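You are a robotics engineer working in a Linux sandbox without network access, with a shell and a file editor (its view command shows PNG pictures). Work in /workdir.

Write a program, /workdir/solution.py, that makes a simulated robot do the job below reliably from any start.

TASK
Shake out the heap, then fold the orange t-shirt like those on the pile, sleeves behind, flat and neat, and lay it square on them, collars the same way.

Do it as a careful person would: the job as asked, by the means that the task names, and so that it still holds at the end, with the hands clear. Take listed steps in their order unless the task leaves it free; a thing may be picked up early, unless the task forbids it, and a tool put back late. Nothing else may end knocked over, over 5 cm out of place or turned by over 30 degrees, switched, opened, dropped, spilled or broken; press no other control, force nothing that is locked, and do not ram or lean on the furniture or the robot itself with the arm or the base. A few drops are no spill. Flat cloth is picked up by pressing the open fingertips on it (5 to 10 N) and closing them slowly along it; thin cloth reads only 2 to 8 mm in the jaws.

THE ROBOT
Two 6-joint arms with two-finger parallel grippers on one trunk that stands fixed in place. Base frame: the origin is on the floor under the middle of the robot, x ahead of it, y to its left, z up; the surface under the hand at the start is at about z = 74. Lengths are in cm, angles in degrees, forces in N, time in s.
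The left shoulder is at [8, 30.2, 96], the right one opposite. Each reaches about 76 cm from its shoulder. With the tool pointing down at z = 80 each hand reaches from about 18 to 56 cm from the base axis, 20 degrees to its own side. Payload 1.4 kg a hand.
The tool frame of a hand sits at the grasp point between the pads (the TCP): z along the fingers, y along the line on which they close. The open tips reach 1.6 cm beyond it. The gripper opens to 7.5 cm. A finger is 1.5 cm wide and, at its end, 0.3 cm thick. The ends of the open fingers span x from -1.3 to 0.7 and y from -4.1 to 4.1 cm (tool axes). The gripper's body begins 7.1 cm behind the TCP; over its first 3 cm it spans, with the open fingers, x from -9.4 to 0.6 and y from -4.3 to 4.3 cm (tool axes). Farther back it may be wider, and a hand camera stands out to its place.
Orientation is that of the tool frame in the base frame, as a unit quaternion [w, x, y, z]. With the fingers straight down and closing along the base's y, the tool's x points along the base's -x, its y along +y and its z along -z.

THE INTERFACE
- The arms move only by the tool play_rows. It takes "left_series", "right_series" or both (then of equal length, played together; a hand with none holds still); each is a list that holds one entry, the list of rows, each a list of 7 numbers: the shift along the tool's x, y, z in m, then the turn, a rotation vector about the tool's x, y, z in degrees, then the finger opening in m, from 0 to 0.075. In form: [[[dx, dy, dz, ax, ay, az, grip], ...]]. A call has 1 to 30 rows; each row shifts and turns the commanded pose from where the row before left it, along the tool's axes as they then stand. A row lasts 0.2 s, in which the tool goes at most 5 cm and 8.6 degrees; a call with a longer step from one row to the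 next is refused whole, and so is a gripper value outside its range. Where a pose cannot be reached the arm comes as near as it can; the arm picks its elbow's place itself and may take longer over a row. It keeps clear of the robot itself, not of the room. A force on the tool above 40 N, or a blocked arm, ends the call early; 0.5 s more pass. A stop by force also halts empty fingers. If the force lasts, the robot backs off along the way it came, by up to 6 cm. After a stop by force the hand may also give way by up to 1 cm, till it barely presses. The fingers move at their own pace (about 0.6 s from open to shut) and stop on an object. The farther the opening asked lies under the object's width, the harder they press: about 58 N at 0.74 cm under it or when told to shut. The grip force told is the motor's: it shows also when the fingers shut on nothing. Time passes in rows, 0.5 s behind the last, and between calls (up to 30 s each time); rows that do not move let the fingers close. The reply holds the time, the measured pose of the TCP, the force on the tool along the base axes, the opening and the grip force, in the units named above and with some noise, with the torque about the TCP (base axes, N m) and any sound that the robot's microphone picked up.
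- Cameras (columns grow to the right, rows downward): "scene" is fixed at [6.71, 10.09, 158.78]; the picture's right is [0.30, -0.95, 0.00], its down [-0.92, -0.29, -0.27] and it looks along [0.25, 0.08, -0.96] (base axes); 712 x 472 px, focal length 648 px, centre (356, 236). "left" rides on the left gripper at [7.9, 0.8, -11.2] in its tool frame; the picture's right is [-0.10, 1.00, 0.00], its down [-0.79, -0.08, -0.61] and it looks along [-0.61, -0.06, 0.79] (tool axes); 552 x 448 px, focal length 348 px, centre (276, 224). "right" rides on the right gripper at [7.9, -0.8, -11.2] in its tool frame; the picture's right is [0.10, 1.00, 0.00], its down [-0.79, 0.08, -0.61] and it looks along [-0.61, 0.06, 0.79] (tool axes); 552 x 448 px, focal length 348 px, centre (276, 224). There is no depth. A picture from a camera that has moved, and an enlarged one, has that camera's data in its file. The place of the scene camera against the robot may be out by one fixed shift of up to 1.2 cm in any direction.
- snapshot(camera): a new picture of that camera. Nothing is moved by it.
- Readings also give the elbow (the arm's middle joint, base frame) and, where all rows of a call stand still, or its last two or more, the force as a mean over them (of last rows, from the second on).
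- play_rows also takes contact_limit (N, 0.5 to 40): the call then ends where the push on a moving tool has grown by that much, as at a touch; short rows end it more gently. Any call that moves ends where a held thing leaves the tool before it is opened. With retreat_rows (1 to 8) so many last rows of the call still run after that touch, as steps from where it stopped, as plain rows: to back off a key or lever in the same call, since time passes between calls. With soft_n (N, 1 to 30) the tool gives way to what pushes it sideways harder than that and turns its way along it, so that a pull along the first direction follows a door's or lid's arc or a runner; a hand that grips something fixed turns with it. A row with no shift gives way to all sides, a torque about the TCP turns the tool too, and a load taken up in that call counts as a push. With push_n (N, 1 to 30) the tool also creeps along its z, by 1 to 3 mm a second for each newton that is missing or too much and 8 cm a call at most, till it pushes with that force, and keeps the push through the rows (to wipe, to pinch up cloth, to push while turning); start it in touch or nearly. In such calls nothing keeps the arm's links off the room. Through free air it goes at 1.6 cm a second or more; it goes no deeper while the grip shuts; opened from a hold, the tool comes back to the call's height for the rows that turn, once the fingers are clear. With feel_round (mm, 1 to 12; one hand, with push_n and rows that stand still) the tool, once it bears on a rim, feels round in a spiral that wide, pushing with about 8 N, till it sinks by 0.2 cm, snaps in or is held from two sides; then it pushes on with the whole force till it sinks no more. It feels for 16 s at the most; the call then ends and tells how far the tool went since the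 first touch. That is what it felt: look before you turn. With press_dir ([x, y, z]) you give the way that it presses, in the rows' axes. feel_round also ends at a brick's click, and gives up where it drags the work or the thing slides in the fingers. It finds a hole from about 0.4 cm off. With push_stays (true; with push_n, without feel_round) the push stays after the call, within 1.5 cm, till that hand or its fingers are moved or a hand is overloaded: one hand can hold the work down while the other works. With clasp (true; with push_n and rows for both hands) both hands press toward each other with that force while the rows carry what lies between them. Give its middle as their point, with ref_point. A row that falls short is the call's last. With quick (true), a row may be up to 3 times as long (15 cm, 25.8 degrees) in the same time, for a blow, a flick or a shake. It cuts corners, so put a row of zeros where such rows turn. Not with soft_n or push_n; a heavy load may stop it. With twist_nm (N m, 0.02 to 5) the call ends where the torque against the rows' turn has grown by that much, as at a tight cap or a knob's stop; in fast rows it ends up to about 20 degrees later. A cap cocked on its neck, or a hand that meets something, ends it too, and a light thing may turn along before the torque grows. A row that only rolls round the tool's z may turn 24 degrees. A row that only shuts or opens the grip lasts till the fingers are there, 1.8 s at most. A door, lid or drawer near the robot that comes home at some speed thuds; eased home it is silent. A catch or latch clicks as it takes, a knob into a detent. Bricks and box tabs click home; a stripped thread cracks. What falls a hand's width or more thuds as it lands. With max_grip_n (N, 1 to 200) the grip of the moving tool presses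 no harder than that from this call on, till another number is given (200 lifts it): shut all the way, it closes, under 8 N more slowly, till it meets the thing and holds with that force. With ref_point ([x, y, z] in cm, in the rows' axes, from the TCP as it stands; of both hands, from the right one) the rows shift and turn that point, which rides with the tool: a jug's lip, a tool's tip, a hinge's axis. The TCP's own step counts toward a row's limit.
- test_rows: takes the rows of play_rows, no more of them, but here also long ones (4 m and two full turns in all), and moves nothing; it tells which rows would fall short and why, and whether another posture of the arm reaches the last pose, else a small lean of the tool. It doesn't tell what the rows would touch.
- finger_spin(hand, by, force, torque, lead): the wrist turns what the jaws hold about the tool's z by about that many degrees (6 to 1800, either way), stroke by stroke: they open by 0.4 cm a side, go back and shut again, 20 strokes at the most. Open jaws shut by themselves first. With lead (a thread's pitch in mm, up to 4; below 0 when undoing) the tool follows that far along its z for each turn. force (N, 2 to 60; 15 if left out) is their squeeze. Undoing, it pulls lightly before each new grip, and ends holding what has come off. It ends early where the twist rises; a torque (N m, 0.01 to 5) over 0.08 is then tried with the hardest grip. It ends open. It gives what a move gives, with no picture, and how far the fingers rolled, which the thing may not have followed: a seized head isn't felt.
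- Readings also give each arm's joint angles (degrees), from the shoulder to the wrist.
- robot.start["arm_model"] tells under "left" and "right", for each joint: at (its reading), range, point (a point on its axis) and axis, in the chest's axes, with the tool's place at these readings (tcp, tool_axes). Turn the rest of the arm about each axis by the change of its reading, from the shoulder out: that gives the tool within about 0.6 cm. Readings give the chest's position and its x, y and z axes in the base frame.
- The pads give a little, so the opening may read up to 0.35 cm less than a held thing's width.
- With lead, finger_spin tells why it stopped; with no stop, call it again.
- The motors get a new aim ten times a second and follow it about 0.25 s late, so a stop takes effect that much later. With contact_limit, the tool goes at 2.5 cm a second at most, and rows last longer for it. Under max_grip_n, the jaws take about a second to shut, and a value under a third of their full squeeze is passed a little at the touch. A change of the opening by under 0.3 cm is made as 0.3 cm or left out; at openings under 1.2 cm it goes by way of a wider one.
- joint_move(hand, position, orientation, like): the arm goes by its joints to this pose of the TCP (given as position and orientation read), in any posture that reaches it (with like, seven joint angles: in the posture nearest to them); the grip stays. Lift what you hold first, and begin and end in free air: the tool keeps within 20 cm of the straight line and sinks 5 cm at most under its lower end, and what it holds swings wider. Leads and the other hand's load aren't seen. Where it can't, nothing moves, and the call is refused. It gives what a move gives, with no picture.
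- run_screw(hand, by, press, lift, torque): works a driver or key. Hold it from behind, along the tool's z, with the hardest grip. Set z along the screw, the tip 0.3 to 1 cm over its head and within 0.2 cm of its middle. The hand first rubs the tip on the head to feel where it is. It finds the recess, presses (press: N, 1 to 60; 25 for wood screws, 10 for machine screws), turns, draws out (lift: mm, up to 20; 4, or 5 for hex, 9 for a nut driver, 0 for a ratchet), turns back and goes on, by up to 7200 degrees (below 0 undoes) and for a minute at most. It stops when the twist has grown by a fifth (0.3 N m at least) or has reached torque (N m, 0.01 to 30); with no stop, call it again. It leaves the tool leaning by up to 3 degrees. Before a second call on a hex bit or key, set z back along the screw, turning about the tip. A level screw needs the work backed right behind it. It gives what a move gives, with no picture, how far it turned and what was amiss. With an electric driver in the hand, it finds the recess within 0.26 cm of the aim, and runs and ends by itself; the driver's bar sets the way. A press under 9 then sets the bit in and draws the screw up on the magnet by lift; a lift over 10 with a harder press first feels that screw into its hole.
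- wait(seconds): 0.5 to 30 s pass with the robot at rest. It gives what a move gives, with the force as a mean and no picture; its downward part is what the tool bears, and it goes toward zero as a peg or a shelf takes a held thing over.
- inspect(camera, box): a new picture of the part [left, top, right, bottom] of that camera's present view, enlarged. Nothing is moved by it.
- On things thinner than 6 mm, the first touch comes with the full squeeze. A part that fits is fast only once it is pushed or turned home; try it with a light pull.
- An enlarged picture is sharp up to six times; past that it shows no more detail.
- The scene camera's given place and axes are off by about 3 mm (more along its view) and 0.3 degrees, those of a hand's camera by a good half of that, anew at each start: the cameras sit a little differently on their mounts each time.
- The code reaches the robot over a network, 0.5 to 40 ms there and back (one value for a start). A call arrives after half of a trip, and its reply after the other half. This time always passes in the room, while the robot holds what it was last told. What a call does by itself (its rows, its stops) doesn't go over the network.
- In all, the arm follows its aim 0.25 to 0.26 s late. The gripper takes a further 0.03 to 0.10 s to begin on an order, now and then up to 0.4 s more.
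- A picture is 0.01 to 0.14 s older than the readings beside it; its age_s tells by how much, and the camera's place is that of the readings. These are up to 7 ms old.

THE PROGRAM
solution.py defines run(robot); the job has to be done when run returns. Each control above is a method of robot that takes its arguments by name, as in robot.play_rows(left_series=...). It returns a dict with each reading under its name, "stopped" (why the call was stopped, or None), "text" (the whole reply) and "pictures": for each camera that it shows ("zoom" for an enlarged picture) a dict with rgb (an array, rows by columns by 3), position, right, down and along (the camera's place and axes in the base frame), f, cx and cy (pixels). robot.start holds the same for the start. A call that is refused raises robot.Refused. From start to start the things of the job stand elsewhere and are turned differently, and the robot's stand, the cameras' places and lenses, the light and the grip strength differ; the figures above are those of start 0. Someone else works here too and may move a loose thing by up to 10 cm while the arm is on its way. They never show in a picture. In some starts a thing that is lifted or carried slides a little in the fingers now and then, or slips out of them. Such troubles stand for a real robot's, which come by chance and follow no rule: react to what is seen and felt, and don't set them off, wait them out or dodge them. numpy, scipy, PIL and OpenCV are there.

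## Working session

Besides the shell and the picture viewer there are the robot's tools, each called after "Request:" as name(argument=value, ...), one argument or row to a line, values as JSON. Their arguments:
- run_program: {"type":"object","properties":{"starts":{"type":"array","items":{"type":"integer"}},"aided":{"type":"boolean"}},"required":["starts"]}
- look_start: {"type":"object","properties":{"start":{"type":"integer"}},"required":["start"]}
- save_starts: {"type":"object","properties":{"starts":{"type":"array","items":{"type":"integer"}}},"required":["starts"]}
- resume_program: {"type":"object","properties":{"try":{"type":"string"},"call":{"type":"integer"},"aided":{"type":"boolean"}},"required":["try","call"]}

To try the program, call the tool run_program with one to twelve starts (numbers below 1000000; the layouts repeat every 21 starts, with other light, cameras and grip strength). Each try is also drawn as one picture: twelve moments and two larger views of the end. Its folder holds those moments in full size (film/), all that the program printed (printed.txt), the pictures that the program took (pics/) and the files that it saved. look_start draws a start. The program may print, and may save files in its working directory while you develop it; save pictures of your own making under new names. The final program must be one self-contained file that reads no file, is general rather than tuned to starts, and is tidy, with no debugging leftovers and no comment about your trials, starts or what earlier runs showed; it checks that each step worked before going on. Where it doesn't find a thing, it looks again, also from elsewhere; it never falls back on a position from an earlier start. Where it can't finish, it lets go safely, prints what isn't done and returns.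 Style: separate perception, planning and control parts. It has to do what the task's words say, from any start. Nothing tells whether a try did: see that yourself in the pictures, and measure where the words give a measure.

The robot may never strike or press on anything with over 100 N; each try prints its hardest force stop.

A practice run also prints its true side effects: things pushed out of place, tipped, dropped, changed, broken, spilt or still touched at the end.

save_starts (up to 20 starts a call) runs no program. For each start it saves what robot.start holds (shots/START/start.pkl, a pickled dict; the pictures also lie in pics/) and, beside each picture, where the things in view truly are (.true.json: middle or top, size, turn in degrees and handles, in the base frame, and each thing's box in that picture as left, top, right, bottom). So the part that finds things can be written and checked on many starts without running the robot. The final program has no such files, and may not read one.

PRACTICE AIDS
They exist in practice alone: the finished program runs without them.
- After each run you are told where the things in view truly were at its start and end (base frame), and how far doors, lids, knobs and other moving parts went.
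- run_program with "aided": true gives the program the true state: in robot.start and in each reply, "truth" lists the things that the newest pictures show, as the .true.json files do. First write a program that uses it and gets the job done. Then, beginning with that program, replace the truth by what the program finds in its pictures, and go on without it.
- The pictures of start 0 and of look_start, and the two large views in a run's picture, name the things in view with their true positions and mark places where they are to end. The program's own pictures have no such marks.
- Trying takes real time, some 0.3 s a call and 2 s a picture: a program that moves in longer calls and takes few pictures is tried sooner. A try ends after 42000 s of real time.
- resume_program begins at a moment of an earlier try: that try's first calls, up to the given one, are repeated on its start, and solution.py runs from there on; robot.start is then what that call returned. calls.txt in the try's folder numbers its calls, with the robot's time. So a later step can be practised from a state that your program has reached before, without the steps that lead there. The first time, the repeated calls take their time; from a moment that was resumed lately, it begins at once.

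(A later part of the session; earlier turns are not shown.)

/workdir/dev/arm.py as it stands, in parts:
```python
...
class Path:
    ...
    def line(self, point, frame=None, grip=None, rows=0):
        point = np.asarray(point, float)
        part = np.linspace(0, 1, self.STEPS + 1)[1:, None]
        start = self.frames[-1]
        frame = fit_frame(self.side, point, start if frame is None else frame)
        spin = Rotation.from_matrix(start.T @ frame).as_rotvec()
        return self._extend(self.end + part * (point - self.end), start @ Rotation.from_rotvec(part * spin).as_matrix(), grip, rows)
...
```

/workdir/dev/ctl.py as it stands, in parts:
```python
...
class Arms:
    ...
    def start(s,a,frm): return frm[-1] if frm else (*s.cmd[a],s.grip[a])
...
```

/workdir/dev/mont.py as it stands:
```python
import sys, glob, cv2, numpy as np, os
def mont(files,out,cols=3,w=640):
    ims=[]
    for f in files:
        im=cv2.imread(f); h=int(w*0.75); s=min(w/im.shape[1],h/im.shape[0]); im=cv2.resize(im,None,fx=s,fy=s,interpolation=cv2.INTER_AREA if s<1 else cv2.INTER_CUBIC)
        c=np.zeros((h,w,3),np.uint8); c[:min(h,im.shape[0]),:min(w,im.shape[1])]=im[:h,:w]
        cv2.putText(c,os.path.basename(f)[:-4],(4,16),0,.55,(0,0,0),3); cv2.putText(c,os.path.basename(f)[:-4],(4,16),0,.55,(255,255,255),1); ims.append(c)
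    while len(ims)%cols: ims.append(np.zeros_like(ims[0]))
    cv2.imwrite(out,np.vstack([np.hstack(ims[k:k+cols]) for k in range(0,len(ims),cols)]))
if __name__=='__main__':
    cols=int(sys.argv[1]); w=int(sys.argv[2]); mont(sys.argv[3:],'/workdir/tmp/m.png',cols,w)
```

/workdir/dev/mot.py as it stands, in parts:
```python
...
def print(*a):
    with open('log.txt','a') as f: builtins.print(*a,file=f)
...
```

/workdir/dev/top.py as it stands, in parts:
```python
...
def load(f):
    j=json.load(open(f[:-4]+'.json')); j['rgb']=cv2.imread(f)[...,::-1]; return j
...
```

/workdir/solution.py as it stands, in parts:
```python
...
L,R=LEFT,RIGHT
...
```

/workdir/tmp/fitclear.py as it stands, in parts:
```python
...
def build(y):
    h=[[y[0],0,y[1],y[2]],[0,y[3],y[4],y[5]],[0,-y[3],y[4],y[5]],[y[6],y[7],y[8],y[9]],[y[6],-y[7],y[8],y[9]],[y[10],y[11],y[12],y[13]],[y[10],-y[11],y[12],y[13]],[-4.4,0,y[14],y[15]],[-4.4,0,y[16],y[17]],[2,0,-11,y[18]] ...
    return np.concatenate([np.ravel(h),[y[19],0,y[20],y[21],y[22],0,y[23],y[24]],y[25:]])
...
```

```bash
cd /workdir && for r in 012 013 014; do echo "=== $r"; cut -c1-260 runs/${r}_start13/log.txt | grep -v "^    T " ; done; ls runs/014_start13/pics runs/013_start13/pics runs/012_start13/pics | grep png | tr '\n' ' '
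```

```text
=== 012
variant 1 Fri Jan  1 13:49:27 2027
[back] real 24 clock 31.9 | l [ 26.9  35.8 147.2] e[-0.1 -0.7  0.2] 2d F[0.5, -3.4, 0.1] gap 0.17 | r [ 27.4  -7.7 146.4] e[ 0.4  0.8 -0.6] 2d F[2.6, 0.5, -1.0] gap 0.19
[pulse] real 12 clock 33.4 | l [ 54.3  36.  144. ] e[ 1.3 -0.5 -2. ] 4d F[-0.7, -1.2, -3.2] gap 0.17 | r [ 53.1  -6.9 144.6] e[ 0.1  1.6 -1.4] 3d F[-3.8, -0.9, -8.3] gap 0.19
None [[54.0, 36.3, 144.8], [56.4, -5.3, 143.1], [64.4, -6.9, 93.8], [67.5, 36.3, 91.9]] [72.9, 13.8, 82.8]
None [[53.9, 36.3, 144.8], [56.0, -5.5, 143.9], [61.7, -4.5, 94.1], [66.1, 35.5, 91.8]] [71.5, 13.2, 83.1]
None [[53.9, 36.3, 144.8], [55.7, -5.7, 144.4], [58.1, -0.8, 94.9], [61.6, 33.7, 90.9]] [65.7, 11.3, 81.8]
None [[53.9, 36.3, 144.8], [55.7, -5.7, 144.4], [54.9, -0.3, 94.8], [56.8, 32.0, 90.7]] [60.2, 11.5, 81.3]
None [[53.9, 36.3, 144.8], [55.7, -5.7, 144.4], [50.2, -2.0, 94.4], [52.9, 32.3, 90.7]] [53.9, 11.7, 80.8]
None [[53.9, 36.3, 144.8], [55.7, -5.7, 144.3], [46.8, -2.3, 94.9], [49.4, 33.6, 90.9]] [50.0, 11.9, 81.3]
None [[53.9, 36.3, 144.8], [55.7, -5.7, 144.3], [44.9, -2.2, 95.3], [46.3, 35.5, 91.3]] [47.3, 12.0, 81.5]
None [[53.9, 36.2, 144.8], [55.7, -5.7, 144.3], [44.6, -2.4, 95.4], [45.1, 37.1, 91.6]] [46.4, 11.9, 81.7]
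None [[53.9, 36.2, 144.8], [55.7, -5.7, 144.3], [46.1, -2.5, 95.2], [46.1, 38.0, 91.5]] [47.4, 11.8, 81.6]
None [[53.9, 36.2, 144.8], [55.7, -5.7, 144.3], [48.7, -2.8, 94.7], [48.8, 38.0, 91.1]] [50.3, 11.7, 81.4]
None [[53.9, 36.2, 144.8], [55.7, -5.7, 144.3], [51.5, -3.0, 94.4], [51.8, 37.5, 90.7]] [53.6, 11.9, 81.2]
None [[53.9, 36.2, 144.8], [55.7, -5.7, 144.3], [54.3, -3.2, 94.2], [54.7, 36.5, 90.6]] [56.7, 11.9, 81.2]
None [[53.9, 36.2, 144.8], [55.7, -5.7, 144.3], [56.1, -3.3, 94.2], [56.8, 35.5, 90.6]] [59.4, 12.0, 81.3]
None [[53.9, 36.2, 144.8], [55.7, -5.7, 144.4], [56.5, -3.1, 94.3], [57.9, 34.9, 90.7]] [61.1, 11.9, 81.4]
Fri Jan  1 13:50:26 2027
=== 013
restore 51.6 51.6
[lift] real 34 clock 54.7 | l [ 43.2  46.5 131.5] e[ 1.2 -0.  -2.5] 5d F[-0.1, -1.1, -2.4] gap 0.23 | r [ 41.9 -19.4 132.2] e[-0.1  1.1 -1.8] 4d F[-1.2, -0.1, -1.8] gap 0.19
[stretch] real 8 clock 55.6 | l [ 42.8  48.2 133. ] e[ 0.8 -0.2 -2. ] 5d F[-2.7, -2.7, -6.7] gap 0.21 | r [ 42.2 -20.8 133.1] e[ 0.2  1.7 -1.9] 4d F[1.7, 2.1, 1.9] gap 0.19
[shake] real 14 clock 57.4 | l [ 43.3  48.2 132.9] e[ 1.3  0.2 -1.1] 3d F[3.0, 0.3, 5.2] gap 0.21 | r [ 41.6 -20.7 134.1] e[-0.4  1.3  0.1] 2d F[-1.0, 2.1, -1.6] gap 0.19
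[lay] real 25 clock 61.0 | l [30.5 47.6 94.2] e[0.5 0.  0.2] 1d F[1.4, -2.1, 0.4] gap 0.21 | r [ 30.5 -22.   93.3] e[ 0.5 -0.5 -0.7] 1d F[3.2, 1.7, -0.4] gap 0.19
    TT {'own_corners': [[71.4, 38.6, 74.2], [63.4, -4.7, 74.3], [29.6, -22.7, 91.1], [30.1, 47.9, 91.7]], 'neck': [28.5, 12.8, 79.5], 'corners': [[29.3, -22.6, 91.8], [66.5, -7.1, 76.3], [71.4, 38.6, 74.2], [27.9, 47.8, 92.7]], 'top_z': 93.5, 'lies_open': 0.65
[drop] real 21 clock 63.2 | l [29.5 36.7 78.4] e[-0.5  0.7  0.4] 2d F[0.1, 1.1, 1.9] gap 0.21 | r [29.3  4.7 77.1] e[ 0.3 -1.3 -0.9] 2d F[-2.7, -5.0, 1.2] gap 0.17
[retreat] real 20 clock 66.3 | l [ 31.1  43.2 109.4] e[ 1.1  1.2 -0.6] 2d F[-0.9, -2.3, -0.6] gap 7.47 | r [ 33.4 -15.4 110. ] e[0.4 0.6 0.1] 2d F[1.8, 1.6, 3.9] gap 7.49
    TT {'own_corners': [[71.4, 38.6, 74.2], [62.7, -4.7, 74.4], [30.7, 1.2, 75.8], [29.1, 38.8, 77.3]], 'neck': [31.4, 13.5, 74.2], 'corners': [[65.9, -7.0, 75.3], [71.4, 38.6, 74.2], [27.3, 41.7, 76.8], [22.0, -5.1, 76.5]], 'top_z': 79.3, 'lies_open': 0.66}
[hover] real 8 clock 70.0 | l [30.   1.8 79.3] e[-0.7  0.6  0.2] 2d F[-1.0, 0.8, 0.8] gap 3.88 | r [60.8 -4.2 79.1] e[ 0.  -0.5  0.3] 3d F[-1.9, -0.7, 2.3] gap 3.88
[near] real 7 clock 70.9 | l [30.3  1.3 76.1] e[-0.4  0.1  0.3] 1d F[-1.4, 3.0, 5.2] gap 3.88 | r [61.7 -3.6 77. ] e[0.9 0.1 1.5] 3d F[-4.1, -1.5, 4.0] gap 3.88
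[pinch] real 111 clock 78.4 | l [30.7  0.6 76. ] e[ 0.  -0.6  0.2] 2d F[-2.1, 2.9, 9.8] gap 0.36 | r [64. -3. 77.] e[3.3 0.7 1.5] 5d F[-11.5, -4.5, 9.0] gap 0.36
[lift2] real 46 clock 82.5 | l [ 40.9  30.7 117.1] e[ -7.1 -12.3 -27.9] 60d F[-3.2, -3.4, -5.9] gap 0.34 | r [ 57.1  -7.2 103.2] e[  9.1   0.8 -30.8] 59d F[-1.2, 1.9, -1.7] gap 0.36
    ! right hand out of reach, approached as far as the arm can: row 17 (row 17: the arm can't take that pose from this posture; short by 0.9 cm and 1.0 degrees)
    TT {'own_corners': [[76.7, 14.1, 74.2], [55.1, -12.4, 94.5], [41.7, 31.4, 117.5], [38.3, 33.4, 77.3]], 'neck': [40.4, 20.8, 85.9], 'corners': [[56.1, -13.2, 94.1], [76.7, 14.1, 74.2], [37.6, 36.9, 76.8], [29.2, 27.2, 75.2]], 'top_z': 119.5, 'lies_open': 0.
[lay2] real 31 clock 85.6 | l [ 23.7  29.8 101.8] e[ -1.3 -13.2   6.8] 30d F[-0.1, -1.9, -3.7] gap 0.34 | r [42.6 -3.8 86.4] e[17.6  4.2  2.3] 61d F[-7.3, -3.1, 0.3] gap 0.36
    ! left hand out of reach, approached as far as the arm can: row 13 (row 13: joint 4 at its end (1 is at the shoulder); short by 0.3 cm and 1.0 degrees)
    TT {'own_corners': [[76.0, 11.4, 74.2], [42.5, -9.7, 77.1], [24.2, 30.6, 100.7], [39.0, 31.3, 77.2]], 'neck': [36.1, 16.3, 77.3], 'corners': [[52.0, -10.0, 75.3], [76.0, 11.4, 74.2], [39.1, 34.8, 76.2], [21.7, 28.1, 99.3]], 'top_z': 102.1, 'lies_open': 0.3
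near line 39.0
[nearfold] real 44 clock 88.8 | l [48.8 15.2 82.1] e[ -9.2 -27.8   3.6] 30d F[-6.8, 1.6, 0.4] gap 0.34 | r [ 52.1 -20.2  77.9] e[  4.6 -12.2   0.4] 61d F[-9.7, 2.9, 6.8] gap 0.34
[retreat] real 28 clock 91.8 | l [ 48.5  26.3 101.4] e[ 20.5 -29.7  -8.6] 31d F[1.1, -0.8, -0.8] gap 5.04 | r [ 48.2 -25.4  97.9] e[ 15.2  -3.4 -12.1] 69d F[6.6, 1.0, 3.9] gap 5.04
    ! left hand out of reach, approached as far as the arm can: row 9 (row 9: joint 4 at its end (1 is at the shoulder); short by 2.3 cm and 1.0 degrees)
    TT {'own_corners': [[76.0, 11.3, 74.2], [47.8, -16.0, 74.2], [50.8, 17.1, 76.5], [39.0, 31.2, 77.2]], 'neck': [34.7, 13.4, 76.3], 'corners': [[51.1, -21.6, 76.1], [76.0, 11.3, 74.2], [38.2, 34.7, 76.7], [28.8, 15.8, 74.2]], 'top_z': 82.5, 'lies_open': 0.4}
NO FRAME right (np.float64(75.0), np.float64(12.3))
[hover] real 3 clock 92.6 | l [ 48.6  25.8 101.6] e[-2.2  8.7 22.5] 25d F[-5.2, 1.0, -4.1] gap 7.24
    ! left hand out of reach, approached as far as the arm can: row 1 (row 1: joint 4 at its end (1 is at the shoulder); short by 3.0 cm and 4.0 degrees)
[near] real 5 clock 94.3 | l [50.5 17.2 76.5] e[-0.3  0.1  0.7] 1d F[-4.6, 1.6, 1.8] gap 4.03
[pinch] real 157 clock 106.2 | l [50.8 16.4 76.1] e[-0.  -0.7  0.3] 2d F[-6.9, 2.4, 9.0] gap 0.78
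WARN reach farfold right [72.9 10.5 80.5] 6 -5.9
WARN reach farfold right [73.7 11.3 79.9] 6 -9.5
WARN reach farfold right [73.3 11.3 80.3] 6 -8.3
WARN reach farfold right [73.  11.3 80.7] 6 -7.2
WARN reach farfold right [72.  11.3 81.6] 6 -4.1
[farfold] real 60 clock 109.8 | l [51.  16.7 75.9] e[-12.9  -1.4  12.1] 26d F[-10.4, -0.3, 19.1] gap 0.78 | r [ 77.6 -31.7  82.3] e[  9.1 -43.   -1. ] 79d F[-5.2, 0.1, 16.7] gap 7.47
    ! right hand out of reach, approached as far as the arm can: row 13 (row 13: the arm is stretched; short by 1.1 cm and 1.0 degrees)
[farfold] real 30 clock 111.7 | l [52.8 16.5 76.1] e[-27.3  -1.6   6.1] 88d F[-5.8, -0.1, 23.1] gap 0.76 | r [ 77.5 -31.4  82.2] e[ 17.  -42.8   0.8] 87d F[-0.4, 0.2, 12.4] gap 7.45
    ! left hand out of reach, approached as far as the arm can: row 7 (row 7: the arm can't take that pose from this posture; short by 0.3 cm and 4.0 degrees)
WARN reach farfold left [82.7 18.1 76.4] 6 -6.9
WARN reach farfold left [82.8 18.1 76.8] 6 -7.0
WARN reach farfold left [83.2 18.1 78. ] 6 -7.0
[farfold] real 17 clock 112.8 | l [53.8 16.4 75.8] e[-29.4  -1.7  -2.2] 102d F[-8.3, 2.0, 25.8] gap 0.74 | r [ 77.6 -31.4  82.2] e[ 18.5 -42.7   4.2] 87d F[0.5, 0.4, 11.2] gap 7.45
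    ! right hand out of reach, approached as far as the arm can: row 2 (row 2: the arm is stretched; short by 0.4 cm and 1.0 degrees)
WARN reach retreat left [83.2 18.1 78. ] 6 -7.0
WARN reach retreat left [83.2 18.1 78. ] 6 -7.0
WARN reach retreat left [83.2 18.1 78.1] 6 -6.9
WARN reach retreat left [83.2 18.1 78.6] 6 -6.6
WARN reach retreat left [83.2 18.1 79.3] 6 -6.1
WARN reach retreat left [83.2 18.1 83.8] 6 -3.8
[retreat] real 26 clock 114.8 | l [58.6 12.9 76. ] e[ 30.6 -43.1 -34. ] 47d F[-3.2, 3.0, 18.4] gap 2.93 | r [ 74.5 -32.7  81.1] e[ 41.5 -10.7 -28.9] 94d F[8.9, 0.5, 4.1] gap 2.96
    ! left hand out of reach, approached as far as the arm can: row 6 (row 6: the arm can't take that pose from this posture; short by 1.2 cm and 0.0 degrees)
    TT {'own_corners': [[76.3, 11.3, 74.2], [47.8, -16.0, 74.2], [61.6, 12.8, 75.6], [49.5, 28.7, 77.3]], 'neck': [43.5, 12.1, 76.3], 'corners': [[50.8, -21.7, 76.1], [76.3, 11.3, 74.2], [49.0, 32.3, 76.7], [37.7, 14.6, 74.2]], 'top_z': 82.1, 'lies_open': 0.33
[hover] real 18 clock 116.1 | l [59.2 13.6 75.6] e[-2.8 14.9 -3.1] 26d F[-1.2, 4.4, 17.7] gap 7.24 | r [ 75.7 -33.9  82.7] e[ 32.7 -32.5   3.6] 89d F[-3.6, 0.3, 6.5] gap 7.2
    ! left hand out of reach, approached as far as the arm can: row 1 (row 1: the arm can't take that pose from this posture; short by 4.3 cm and 4.0 degrees)
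    ! right hand out of reach, approached as far as the arm can: row 1 (row 1: the arm is stretched; short by 0.4 cm and 0.0 degrees)
[near] real 30 clock 118.7 | l [63.2  2.  75.9] e[1.2 3.2 0.5] 5d F[7.2, -4.3, 0.0] gap 3.9 | r [51.3 -9.9 79.5] e[ 8.3 -8.6  3.7] 25d F[3.5, 3.7, 2.8] gap 3.99
    ! right hand out of reach, approached as far as the arm can: row 10 (row 10: the arm would meet the other arm; short by 1.1 cm and 2.0 degrees)
    ! stops so far: 1
    ! stopped in row 11 (left hand): the arm was blocked (arm near the other arm); the commanded pose is now the measured one
[pinch] real 19 clock 120.4 | l [63.8  2.1 76.3] e[0.6 0.1 0.3] 1d F[-2.5, 0.4, 2.3] gap 1.9 | r [ 51.8 -10.4  79.4] e[ 0.5 -0.5 -0.1] 1d F[-1.4, 0.9, 4.5] gap 1.99
    ! left hand out of reach, approached as far as the arm can: row 4 (row 4: the arm is stretched; short by 0.0 cm and 0.0 degrees)
    ! stops so far: 1
[cross] real 19 clock 122.1 | l [63.2  0.8 78.1] e[ -0.3 -23.9  -1.9] 1d F[-0.9, 1.7, -1.7] gap 0.46 | r [47.4 -5.6 81. ] e[  4.9 -30.2   1. ] 23d F[5.2, 1.9, -0.3] gap 0.0
    ! left hand out of reach, approached as far as the arm can: row 3 (row 3: the arm would meet the other arm; short by 0.6 cm and 0.0 degrees)
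    ! stops so far: 1
[retreat] real 13 clock 123.4 | l [62.9  0.6 78.1] e[ 34.9 -55.4 -31.9] 52d F[0.6, -0.2, -2.8] gap 2.94 | r [47.4 -5.4 81.2] e[ 14.4  16.6 -28.8] 41d F[-0.4, -1.3, -2.4] gap 3.0
    ! left hand out of reach, approached as far as the arm can: row 3 (row 3: the arm would meet the other arm; short by 1.1 cm and 0.0 degrees)
    ! right hand out of reach, approached as far as the arm can: row 3 (row 3: the arm would meet the other arm; short by 1.1 cm and 0.0 degrees)
    ! stops so far: 1
    TT {'own_corners': [[74.0, -12.5, 74.2], [37.2, -9.1, 74.2], [66.9, -0.3, 76.6], [67.0, 16.1, 77.1]], 'neck': [51.0, 8.5, 76.4], 'corners': [[32.4, -11.5, 75.3], [74.0, -12.5, 74.2], [68.9, 19.1, 76.6], [48.2, 14.2, 74.2]], 'top_z': 82.0, 'lies_open': 0.28
=== 014
restore 51.6 51.6
[lift] real 29 clock 54.5 | l [ 46.8  51.6 127.8] e[ 0.8  0.1 -2.2] 5d F[-1.6, -0.5, -2.8] gap 0.23 | r [ 45.4 -16.8 128.9] e[-0.6  0.7 -1.1] 2d F[-2.4, 0.1, -2.2] gap 0.19
[lay] real 25 clock 57.8 | l [26.4 51.3 96.6] e[ 0.4 -0.2 -0.4] 3d F[2.8, 0.7, 0.1] gap 0.23 | r [ 26.6 -18.   96.6] e[ 0.6 -0.5 -0.4] 2d F[3.1, 1.9, 1.2] gap 0.19
[drop] real 22 clock 60.6 | l [ 30.8  46.3 107.6] e[ 0.8  1.3 -0.4] 2d F[-0.6, -0.4, 0.1] gap 4.03 | r [ 26.5 -20.9  88.1] e[ 0.5 -0.9  0.1] 2d F[-0.9, 1.8, 2.8] gap 0.19
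    TT {'own_corners': [[52.8, 42.5, 74.2], [49.7, -2.5, 74.1], [26.1, -21.7, 85.5], [24.8, 43.9, 74.8]], 'neck': [22.4, 10.8, 74.4], 'corners': [[25.6, -21.8, 86.4], [56.5, -5.0, 74.4], [56.1, 40.7, 76.9], [22.9, 42.9, 75.4]], 'top_z': 86.5, 'lies_open': 0.56
[hover] real 29 clock 64.3 | l [47.2 -1.3 78.9] e[-1.1  0.2  0.4] 2d F[0.6, -1.6, 0.7] gap 4.03
[pinch] real 85 clock 71.1 | l [48.6 -1.9 75.6] e[-0.5 -0.2  2.2] 2d F[-3.8, 2.9, 7.6] gap 0.46
[lift2] real 50 clock 76.2 | l [ 43.5  51.6 135. ] e[ 1.5 -3.4 -1.1] 9d F[-1.0, -10.3, -5.6] gap 0.46 | r [ 40.6   7.8 138. ] e[-1.4  3.8 -4. ] 8d F[-1.6, 4.0, -5.2] gap 0.17
    TT {'own_corners': [[42.8, 53.0, 91.1], [45.6, 53.2, 135.6], [43.4, 10.2, 135.5], [40.8, 36.0, 75.0]], 'neck': [44.7, 19.7, 101.6], 'corners': [[42.3, 9.1, 134.7], [47.9, 57.7, 110.9], [40.1, 56.1, 103.9], [42.3, 9.1, 134.7]], 'top_z': 139.4, 'lies_open': 
[lay2] real 55 clock 82.2 | l [24.7 50.8 81.1] e[-0.3 -4.2  1.1] 12d F[1.0, -7.0, 2.5] gap 0.42 | r [25.8  8.2 88.2] e[ 0.8  4.2 -0.8] 11d F[-0.6, 5.2, -0.6] gap 0.17
    TT {'own_corners': [[47.0, 53.6, 74.2], [26.3, 52.1, 77.2], [27.0, 7.4, 85.0], [38.6, 36.8, 74.1]], 'neck': [52.8, 16.1, 74.6], 'corners': [[26.3, 6.3, 86.2], [55.5, 17.5, 75.2], [49.6, 59.7, 75.4], [26.7, 60.0, 75.4]], 'top_z': 86.6, 'lies_open': 0.43}
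[down] real 12 clock 83.1 | l [22.8 50.5 78.7] e[-0.7 -4.5  1.2] 13d F[1.3, -7.1, 2.6] gap 0.42 | r [22.4  7.5 80.8] e[ 0.4  3.5 -0.2] 9d F[-0.2, 6.8, 1.5] gap 0.17
[retreat] real 14 clock 86.2 | l [ 28.7  57.2 109.3] e[ 0.7  1.2 -0.7] 1d F[-1.2, 0.0, -1.7] gap 7.45 | r [ 33.3 -22.  109.2] e[ 0.3  0.1 -0.8] 2d F[-1.2, 0.9, -1.6] gap 7.5
    TT {'own_corners': [[46.7, 53.7, 74.1], [27.9, 45.1, 75.0], [24.6, 9.7, 76.2], [38.3, 36.6, 74.1]], 'neck': [52.5, 15.9, 74.5], 'corners': [[22.0, 9.0, 74.5], [55.2, 17.4, 75.2], [47.2, 61.0, 74.7], [25.0, 54.9, 74.7]], 'top_z': 80.0, 'lies_open': 0.44}
[hover] real 4 clock 89.2 | l [36.2 47.8 78.9] e[-0.7  0.3  0.3] 3d F[0.0, 0.3, 1.8] gap 3.95 | r [39.1 10.1 78. ] e[-0.2 -1.6 -0.5] 3d F[0.2, 0.5, 0.2] gap 4.01
[pinch] real 11 clock 90.3 | l [36.9 48.1 76.3] e[-0.6  0.7  2.9] 2d F[1.0, 0.3, -2.6] gap 3.95 | r [40.  11.  76.5] e[ 0.5 -1.9  3.1] 3d F[6.4, 7.7, 2.2] gap 4.01
    ! stops so far: 1, the hardest at 40 N
    ! stopped in row 3 (right hand): the force on the tool passed its limit at 40 N (the readings are from after the stop); the commanded pose is now the measured one
[pinch2] real 82 clock 96.9 | l [37.3 48.4 76. ] e[0.4 0.3 1.8] 1d F[0.0, -0.8, 3.8] gap 0.36 | r [40.4 11.2 76.3] e[0.3 0.2 2. ] 2d F[2.7, 3.3, 6.7] gap 0.32
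    ! stops so far: 1, the hardest at 40 N
[nearfold] real 52 clock 102.0 | l [36.2 48.1 77.9] e[ 0.2 -0.5  0.4] 1d F[4.5, 0.9, -1.5] gap 0.34 | r [38.6 11.2 77.8] e[0.2 0.  0.3] 3d F[-6.3, -8.4, 0.1] gap 0.29
    ! stops so far: 1, the hardest at 40 N
[retreat] real 26 clock 106.4 | l [ 28.3  56.3 110.3] e[0.3 0.3 0.3] 2d F[0.4, -1.3, -1.4] gap 7.5 | r [ 33.3 -22.1 109.9] e[ 0.3 -0.1 -0.1] 2d F[0.9, 0.7, 4.0] gap 7.5
    ! stops so far: 1, the hardest at 40 N
    TT {'own_corners': [[46.6, 53.6, 74.1], [40.8, 46.3, 74.7], [49.6, 7.2, 75.3], [39.6, 36.6, 74.4]], 'neck': [51.4, 13.6, 77.1], 'corners': [[39.4, 10.1, 75.8], [55.5, 10.3, 75.0], [48.3, 60.3, 74.5], [35.5, 57.8, 74.1]], 'top_z': 80.8, 'lies_open': 0.26}
NO FRAME right (np.float64(27.97916954317776), np.float64(42.11028183190289))
[hover] real 6 clock 109.0 | l [49.1 51.6 80.7] e[0.2 0.  2.1] 2d F[-6.6, -2.4, 0.5] gap 4.01
    ! stops so far: 1, the hardest at 40 N
[pinch] real 39 clock 112.7 | l [49.4 51.8 76.3] e[0.6 0.2 2.9] 2d F[-2.1, -1.7, 6.5] gap 0.47
    ! stops so far: 1, the hardest at 40 N
[lift3] real 41 clock 117.0 | l [48.8 51.8 86.6] e[ -2.7  15.4 -22. ] 32d F[-1.5, -0.4, -2.4] gap 0.47 | r [28.7 32.9 90.6] e[ -6.9  10.4 -17.9] 12d F[-1.6, -6.9, 0.1] gap 7.5
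    ! right hand out of reach, approached as far as the arm can: row 19 (row 19: the arm would meet the other arm; short by 2.3 cm and 3.0 degrees)
    ! stops so far: 1, the hardest at 40 N
ABORT move cut short
028_scene.png 029_scene.png 030_scene.png 031_scene.png 032_scene.png 033_scene.png 034_scene.png 035_scene.png 036_scene.png 037_scene.png 038_scene.png 039_scene.png 040_scene.png 041_scene.png 043_scene.png 045_scene.png 047_scene.png 051_scene.png 052_left.png 053_right.png 059_scene.png 061_scene.png 065_scene.png 066_left.png 067_right.png 077_scene.png 078_left.png 079_right.png 086_scene.png 087_left.png 088_right.png 045_scene.png 051_scene.png 054_scene.png 057_scene.png 058_left.png 059_right.png 067_scene.png 068_left.png 069_right.png 
```

```bash
cd /workdir && ls runs/007_start13/pics runs/007_start1/pics runs/028_start13/pics runs/016_start13/pics | grep png | tr '\n' ' '; ls runs/*/pics/*zoom*.png | head -40; python3 dev/mont.py 3 712 runs/029_start13/pics/0{46,49,65}_scene.png runs/014_start13/pics/0{45,54,57}_scene.png
```

```text
000_left.png 000_right.png 000_scene.png 001_zoom.png 006_right.png 009_right.png 011_right.png 015_left.png 016_scene.png 019_left.png 021_left.png 000_left.png 000_right.png 000_scene.png 001_zoom.png 006_right.png 009_right.png 011_right.png 015_left.png 016_scene.png 018_left.png 021_left.png 023_scene.png 024_left.png 025_right.png 046_scene.png 049_scene.png 052_scene.png 053_left.png 054_right.png 059_scene.png 062_scene.png 063_left.png 064_right.png 069_scene.png 072_scene.png 073_left.png 074_right.png 078_scene.png 032_scene.png 033_left.png 034_right.png 035_scene.png 039_scene.png 041_scene.png 042_left.png 043_right.png 048_scene.png 049_left.png 050_right.png runs/004_start0/pics/010_zoom.png
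runs/006_start3/pics/001_zoom.png
runs/006_start5/pics/001_zoom.png
runs/006_start9/pics/001_zoom.png
runs/007_start1/pics/001_zoom.png
runs/007_start10/pics/001_zoom.png
runs/007_start13/pics/001_zoom.png
runs/007_start14/pics/001_zoom.png
runs/007_start16/pics/001_zoom.png
runs/007_start2/pics/001_zoom.png
runs/007_start3/pics/001_zoom.png
runs/007_start5/pics/001_zoom.png
runs/007_start6/pics/001_zoom.png
runs/007_start7/pics/001_zoom.png
runs/007_start8/pics/001_zoom.png
runs/007_start9/pics/001_zoom.png
runs/008_start13/pics/033_zoom.png
```

View /workdir/tmp/m.png

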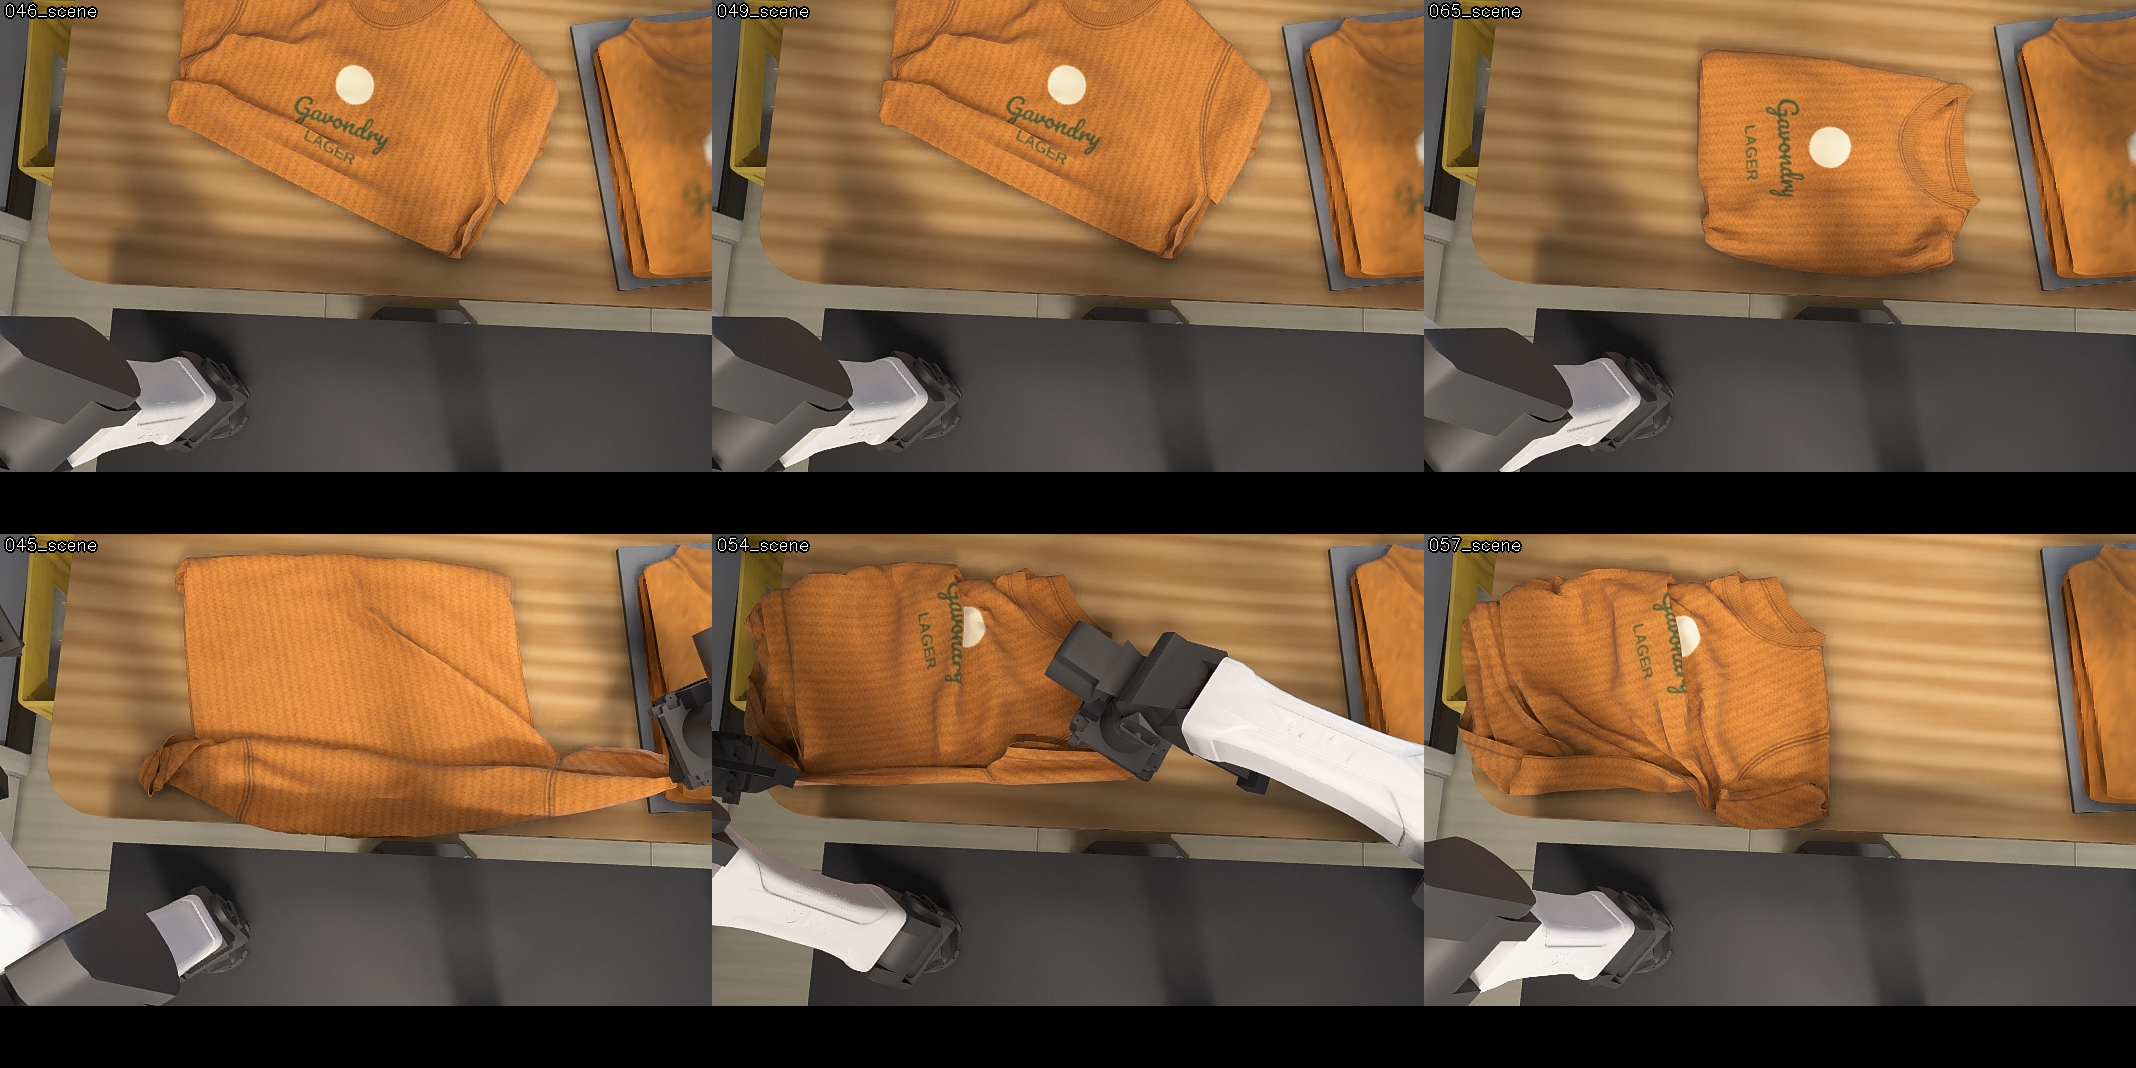

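```bash
cd /workdir
python3 - <<'EOF'
import pickle,json,numpy as np
np.set_printoptions(suppress=True,linewidth=200)
for i in range(21):
    s=pickle.load(open(f'shots/{i}/start.pkl','rb')); p=s['pictures']['scene']
    C=np.array(p['position']); R=np.array([p['right'],p['down'],p['along']]); h,w=p['rgb'].shape[:2]
    out=[]
    for u,v in ((0,0),(w/2,0),(w,0),(w,h),(0,h)):
        d=R.T@np.array([(u-p['cx'])/p['f'],(v-p['cy'])/p['f'],1]); out.append((C+d*(74-C[2])/d[2])[:2].round().astype(int).tolist())
    th={}
    for cam in ('scene','left','right'):
        for t in json.load(open(f'shots/{i}/pics/000_{cam}.true.json'))['things']: th.setdefault(t['name'],t)
    b=th.get('shirt board')
    print(i,(w,h),round(p['f']),C.round(),out,'board',b and (b.get('centre') or b.get('top'),b.get('turn_deg',b.get('turn'))))
print(json.dumps(json.load(open('shots/13/pics/000_scene.true.json')))[:2500])
EOF
```

```text
0 (712, 472) 648 [  7.  10. 159.] [[48, 80], [64, 28], [80, -23], [14, -34], [-13, 50]] board None
1 (712, 472) 648 [  2.  14. 158.] [[71, 76], [74, 19], [78, -38], [6, -29], [0, 57]] board None
2 (712, 472) 648 [ 14. -15. 173.] [[28, 85], [71, 36], [114, -12], [45, -55], [-23, 21]] board ([49.9, -35.9, 74.5], None)
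3 (712, 472) 572 [ 24.  14. 180.] [[113, 27], [66, -25], [20, -76], [-41, -12], [43, 82]] board ([49.4, -30.0, 74.5], None)
4 (712, 472) 648 [ 12.  13. 160.] [[53, 71], [60, 20], [68, -30], [3, -34], [-10, 56]] board None
5 (712, 472) 648 [  7.  -3. 173.] [[55, 67], [66, 8], [77, -50], [2, -56], [-17, 45]] board ([46.2, -31.5, 74.5], None)
6 (712, 472) 625 [ 13.   4. 160.] [[13, 89], [56, 51], [98, 14], [43, -32], [-25, 29]] board None
7 (712, 472) 648 [ 20.  24. 160.] [[61, -38], [11, -28], [-40, -18], [-21, 44], [67, 28]] board ([40.8, -32.0, 74.5], None)
8 (712, 472) 558 [ 18.  10. 181.] [[84, 89], [88, 13], [93, -62], [-2, -56], [-9, 73]] board ([42.6, -32.6, 74.5], None)
9 (712, 472) 648 [ 14.  17. 171.] [[109, 24], [72, -26], [34, -76], [-20, -19], [40, 61]] board ([49.4, -35.1, 74.5], None)
10 (712, 472) 422 [ 28.  -4. 178.] [[-75, 61], [19, 72], [113, 83], [115, -36], [-49, -55]] board ([58.6, -26.3, 74.5], None)
11 (712, 472) 648 [ 17.  22. 163.] [[86, 46], [62, -1], [38, -48], [-18, -12], [24, 71]] board None
12 (712, 472) 648 [ 10.   7. 192.] [[131, -14], [72, -65], [13, -116], [-38, -31], [54, 49]] board None
13 (712, 472) 648 [ 14.  15. 161.] [[60, 69], [63, 17], [65, -34], [0, -31], [-4, 60]] board ([43.1, -31.8, 74.5], None)
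14 (712, 472) 648 [  9.  -1. 209.] [[64, 86], [75, 8], [86, -69], [-14, -76], [-34, 66]] board ([42.4, -33.8, 74.5], None)
15 (712, 472) 648 [  7.  18. 159.] [[83, 56], [69, 2], [55, -51], [-8, -23], [14, 62]] board None
16 (712, 472) 648 [ -1.   9. 169.] [[89, 58], [78, -5], [67, -68], [-10, -39], [8, 58]] board ([49.7, -30.9, 74.5], None)
17 (712, 472) 648 [ -0.  20. 158.] [[79, 64], [70, 8], [61, -48], [-6, -23], [7, 62]] board None
18 (712, 472) 553 [ 11.  -1. 161.] [[1, 103], [57, 63], [113, 22], [49, -36], [-34, 24]] board None
19 (712, 472) 648 [  6.  13. 159.] [[64, 77], [71, 22], [79, -33], [9, -30], [-3, 56]] board ([45.9, -31.4, 74.5], None)
20 (712, 472) 648 [  4.  10. 159.] [[47, 84], [66, 32], [84, -20], [16, -33], [-14, 50]] board None
{"time_s": 0.0, "things": [{"name": "orange t-shirt", "centre": [31.6, 22.6, 78.6], "corners": [[36.2, 10.9, 75.1], [40.3, 31.2, 80.8], [22.2, 32.8, 75.5], [23.6, 13.1, 74.5]], "top_z": 88.1, "own_corners": [[21.8, 26.9, 74.2], [25.0, 25.0, 74.1], [22.0, 18.7, 77.0], [22.1, 20.0, 74.4]], "lies_open": 0.12, "neck": [37.4, 20.5, 81.9], "box": [218, 109, 401, 279]}, {"name": "folded orange t-shirt", "centre": [43.3, -32.0, 77.9], "size": [28.6, 37.2, 2.0], "yaw": -79.0, "tilt": 0, "foot_top_z": [77.0, 78.9], "box": [614, 16, 712, 275]}, {"name": "folded orange t-shirt", "centre": [42.6, -31.5, 76.0], "size": [28.6, 37.2, 2.0], "yaw": -82.0, "tilt": 0, "foot_top_z": [75.0, 77.0], "box": [603, 125, 712, 278]}, {"name": "shirt board", "centre": [43.1, -31.8, 74.5], "size": [31.0, 38.0, 1.0], "yaw": -81.0, "tilt": 0, "foot_top_z": [74.0, 75.0], "box": [600, 9, 712, 291]}]}
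```

```bash
cd /workdir && python3 - <<'EOF'
import pickle,json,numpy as np
np.set_printoptions(suppress=True,linewidth=200,precision=1)
for i in range(40):
    s=pickle.load(open(f'shots/{i}/start.pkl','rb')); p=s['pictures']['scene']
    C=np.array(p['position']); R=np.array([p['right'],p['down'],p['along']]); h,w=p['rgb'].shape[:2]
    for t in json.load(open(f'shots/{i}/pics/000_scene.true.json'))['things']:
        if t['name']!='shirt board': continue
        a=np.radians(t['yaw']); Rz=np.array([[np.cos(a),-np.sin(a),0],[np.sin(a),np.cos(a),0],[0,0,1]])
        P=np.array([[x,y,z] for x in(-.5,.5) for y in(-.5,.5) for z in(-.5,.5)])*t['size']@Rz.T+t['centre']
        q=(P-C)@R.T; uv=q[:,:2]/q[:,2:]*p['f']+[p['cx'],p['cy']]
        b=np.r_[uv.min(0),uv.max(0)]; tb=np.array(t['box'],float); d=(tb-b)*q[:,2].mean()/p['f']; d[(tb<=0)|(tb>=[w,h,w,h])]=np.nan
        print(i,t['centre'],t['yaw']+90,t['size'],d,R[0][:2],R[1][:2])
EOF
```

```text
2 [49.9, -35.9, 74.5] -6.0 [31.0, 38.0, 1.0] [  0.9   0.3   nan -11.7] [ 0.7 -0.7] [-0.7 -0.6]
3 [49.4, -30.0, 74.5] 15.0 [31.0, 38.0, 1.0] [-0.2  nan -0.8  0.3] [-0.7 -0.7] [-0.7  0.7]
5 [46.2, -31.5, 74.5] 12.0 [31.0, 38.0, 1.0] [-0.8  0.8 -8.6  0.6] [ 0.2 -1. ] [-1.  -0.2]
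7 [40.8, -32.0, 74.5] 1.0 [31.0, 38.0, 1.0] [ 0.6  nan -0.8  0.4] [-1.   0.2] [0.2 1. ]
8 [42.6, -32.6, 74.5] 4.0 [31.0, 38.0, 1.0] [-0.   0.9 -0.3  0.6] [ 0.1 -1. ] [-1.  -0.1]
9 [49.4, -35.1, 74.5] -20.0 [31.0, 38.0, 1.0] [-0.7  nan -1.1  0.6] [-0.6 -0.8] [-0.8  0.6]
10 [58.6, -26.3, 74.5] 19.0 [31.0, 38.0, 1.0] [-0.   1.4 -0.3 -6.8] [1.  0.1] [ 0.1 -1. ]
13 [43.1, -31.8, 74.5] 9.0 [31.0, 38.0, 1.0] [ 4.   0.8  nan -0.4] [ 0. -1.] [-1. -0.]
14 [42.4, -33.8, 74.5] 8.0 [31.0, 38.0, 1.0] [-0.4  0.7 -1.6  0.6] [ 0.1 -1. ] [-1.  -0.1]
16 [49.7, -30.9, 74.5] 19.0 [31.0, 38.0, 1.0] [ -0.1   nan -16.4  -0.4] [-0.2 -1. ] [-0.9  0.2]
19 [45.9, -31.4, 74.5] 23.0 [31.0, 38.0, 1.0] [ 7.4 18.1  nan -0.2] [ 0.1 -1. ] [-0.9 -0.1]
24 [49.4, -30.0, 74.5] 15.0 [31.0, 38.0, 1.0] [-0.1  0.3 -7.4  0.2] [-0. -1.] [-1.  0.]
26 [46.2, -31.5, 74.5] 12.0 [31.0, 38.0, 1.0] [-0.2  0.2  nan -0.2] [-0. -1.] [-1.  0.]
28 [40.8, -32.0, 74.5] 1.0 [31.0, 38.0, 1.0] [ 0.7  0.4 -8.7  nan] [ 0.6 -0.8] [-0.8 -0.6]Traceback (most recent call last):
  File "<stdin>", line 11, in <module>
KeyError: 'box'
```

```bash
cd /workdir && python3 - <<'EOF'
import pickle,json,numpy as np,cv2
S=5; x0,x1,y0,y1=0,110,-80,70
acc=np.zeros(((x1-x0)*S,(y1-y0)*S))
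X,Y=np.meshgrid(np.arange(x1,x0,-1/S),np.arange(y1,y0,-1/S),indexing='ij')
img=np.zeros(acc.shape+(3,),'u1')
for i in range(40):
    if i%21==12: continue
    s=pickle.load(open(f'shots/{i}/start.pkl','rb')); p=s['pictures']['scene']
    C=np.array(p['position']); R=np.array([p['right'],p['down'],p['along']]); h,w=p['rgb'].shape[:2]
    q=(np.stack([X,Y,X*0+74],-1)-C)@R.T; uv=q[...,:2]/q[...,2:]*p['f']+[p['cx'],p['cy']]
    m=(uv[...,0]>0)&(uv[...,0]<w)&(uv[...,1]>0)&(uv[...,1]<h); acc+=m[:acc.shape[0],:acc.shape[1]]
img=cv2.applyColorMap((acc/acc.max()*255).astype('u1'),cv2.COLORMAP_JET)
img[acc==acc.max()]=255
for x in range(x0,x1,10): cv2.line(img,(0,(x1-x)*S),(2000,(x1-x)*S),(0,0,0)); cv2.putText(img,str(x),(2,(x1-x)*S-2),0,.4,(255,255,255))
for y in range(y0,y1,10): cv2.line(img,((y1-y)*S,0),((y1-y)*S,2000),(0,0,0)); cv2.putText(img,str(y),((y1-y)*S+2,12),0,.4,(255,255,255))
cv2.imwrite('tmp/m.png',img)
EOF
```

```text
(no output)
```

View /workdir/tmp/m.png

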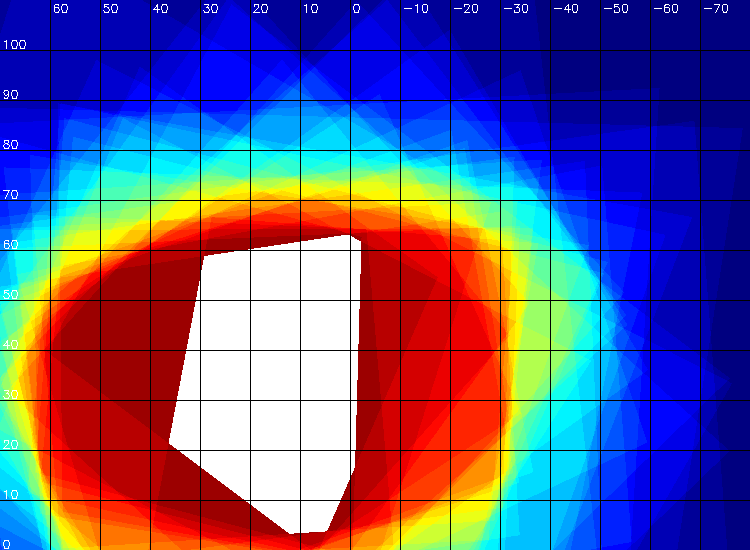

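```bash
cd /workdir && python3 - <<'EOF'
import pickle,json,numpy as np,cv2
ims=[]
for i in (2,6,10,12,22,25,27,29,31,33,36,38):
    s=pickle.load(open(f'shots/{i}/start.pkl','rb')); p=s['pictures']['scene']
    im=cv2.GaussianBlur(p['rgb'].astype('f4'),(0,0),1)+2
    r=np.log(im[...,0]/im[...,1])
    c=cv2.applyColorMap(np.clip((r+.1)/.85*255,0,255).astype('u1'),cv2.COLORMAP_TURBO)
    a=np.hstack([p['rgb'][...,::-1],c]); a=cv2.resize(a,None,fx=.47,fy=.47,interpolation=cv2.INTER_AREA); cv2.putText(a,str(i),(3,18),0,.7,(255,255,255),2); ims.append(a)
cv2.imwrite('tmp/m.png',np.vstack([np.hstack(ims[k:k+3]) for k in range(0,12,3)]))
EOF
```

```text
(no output)
```

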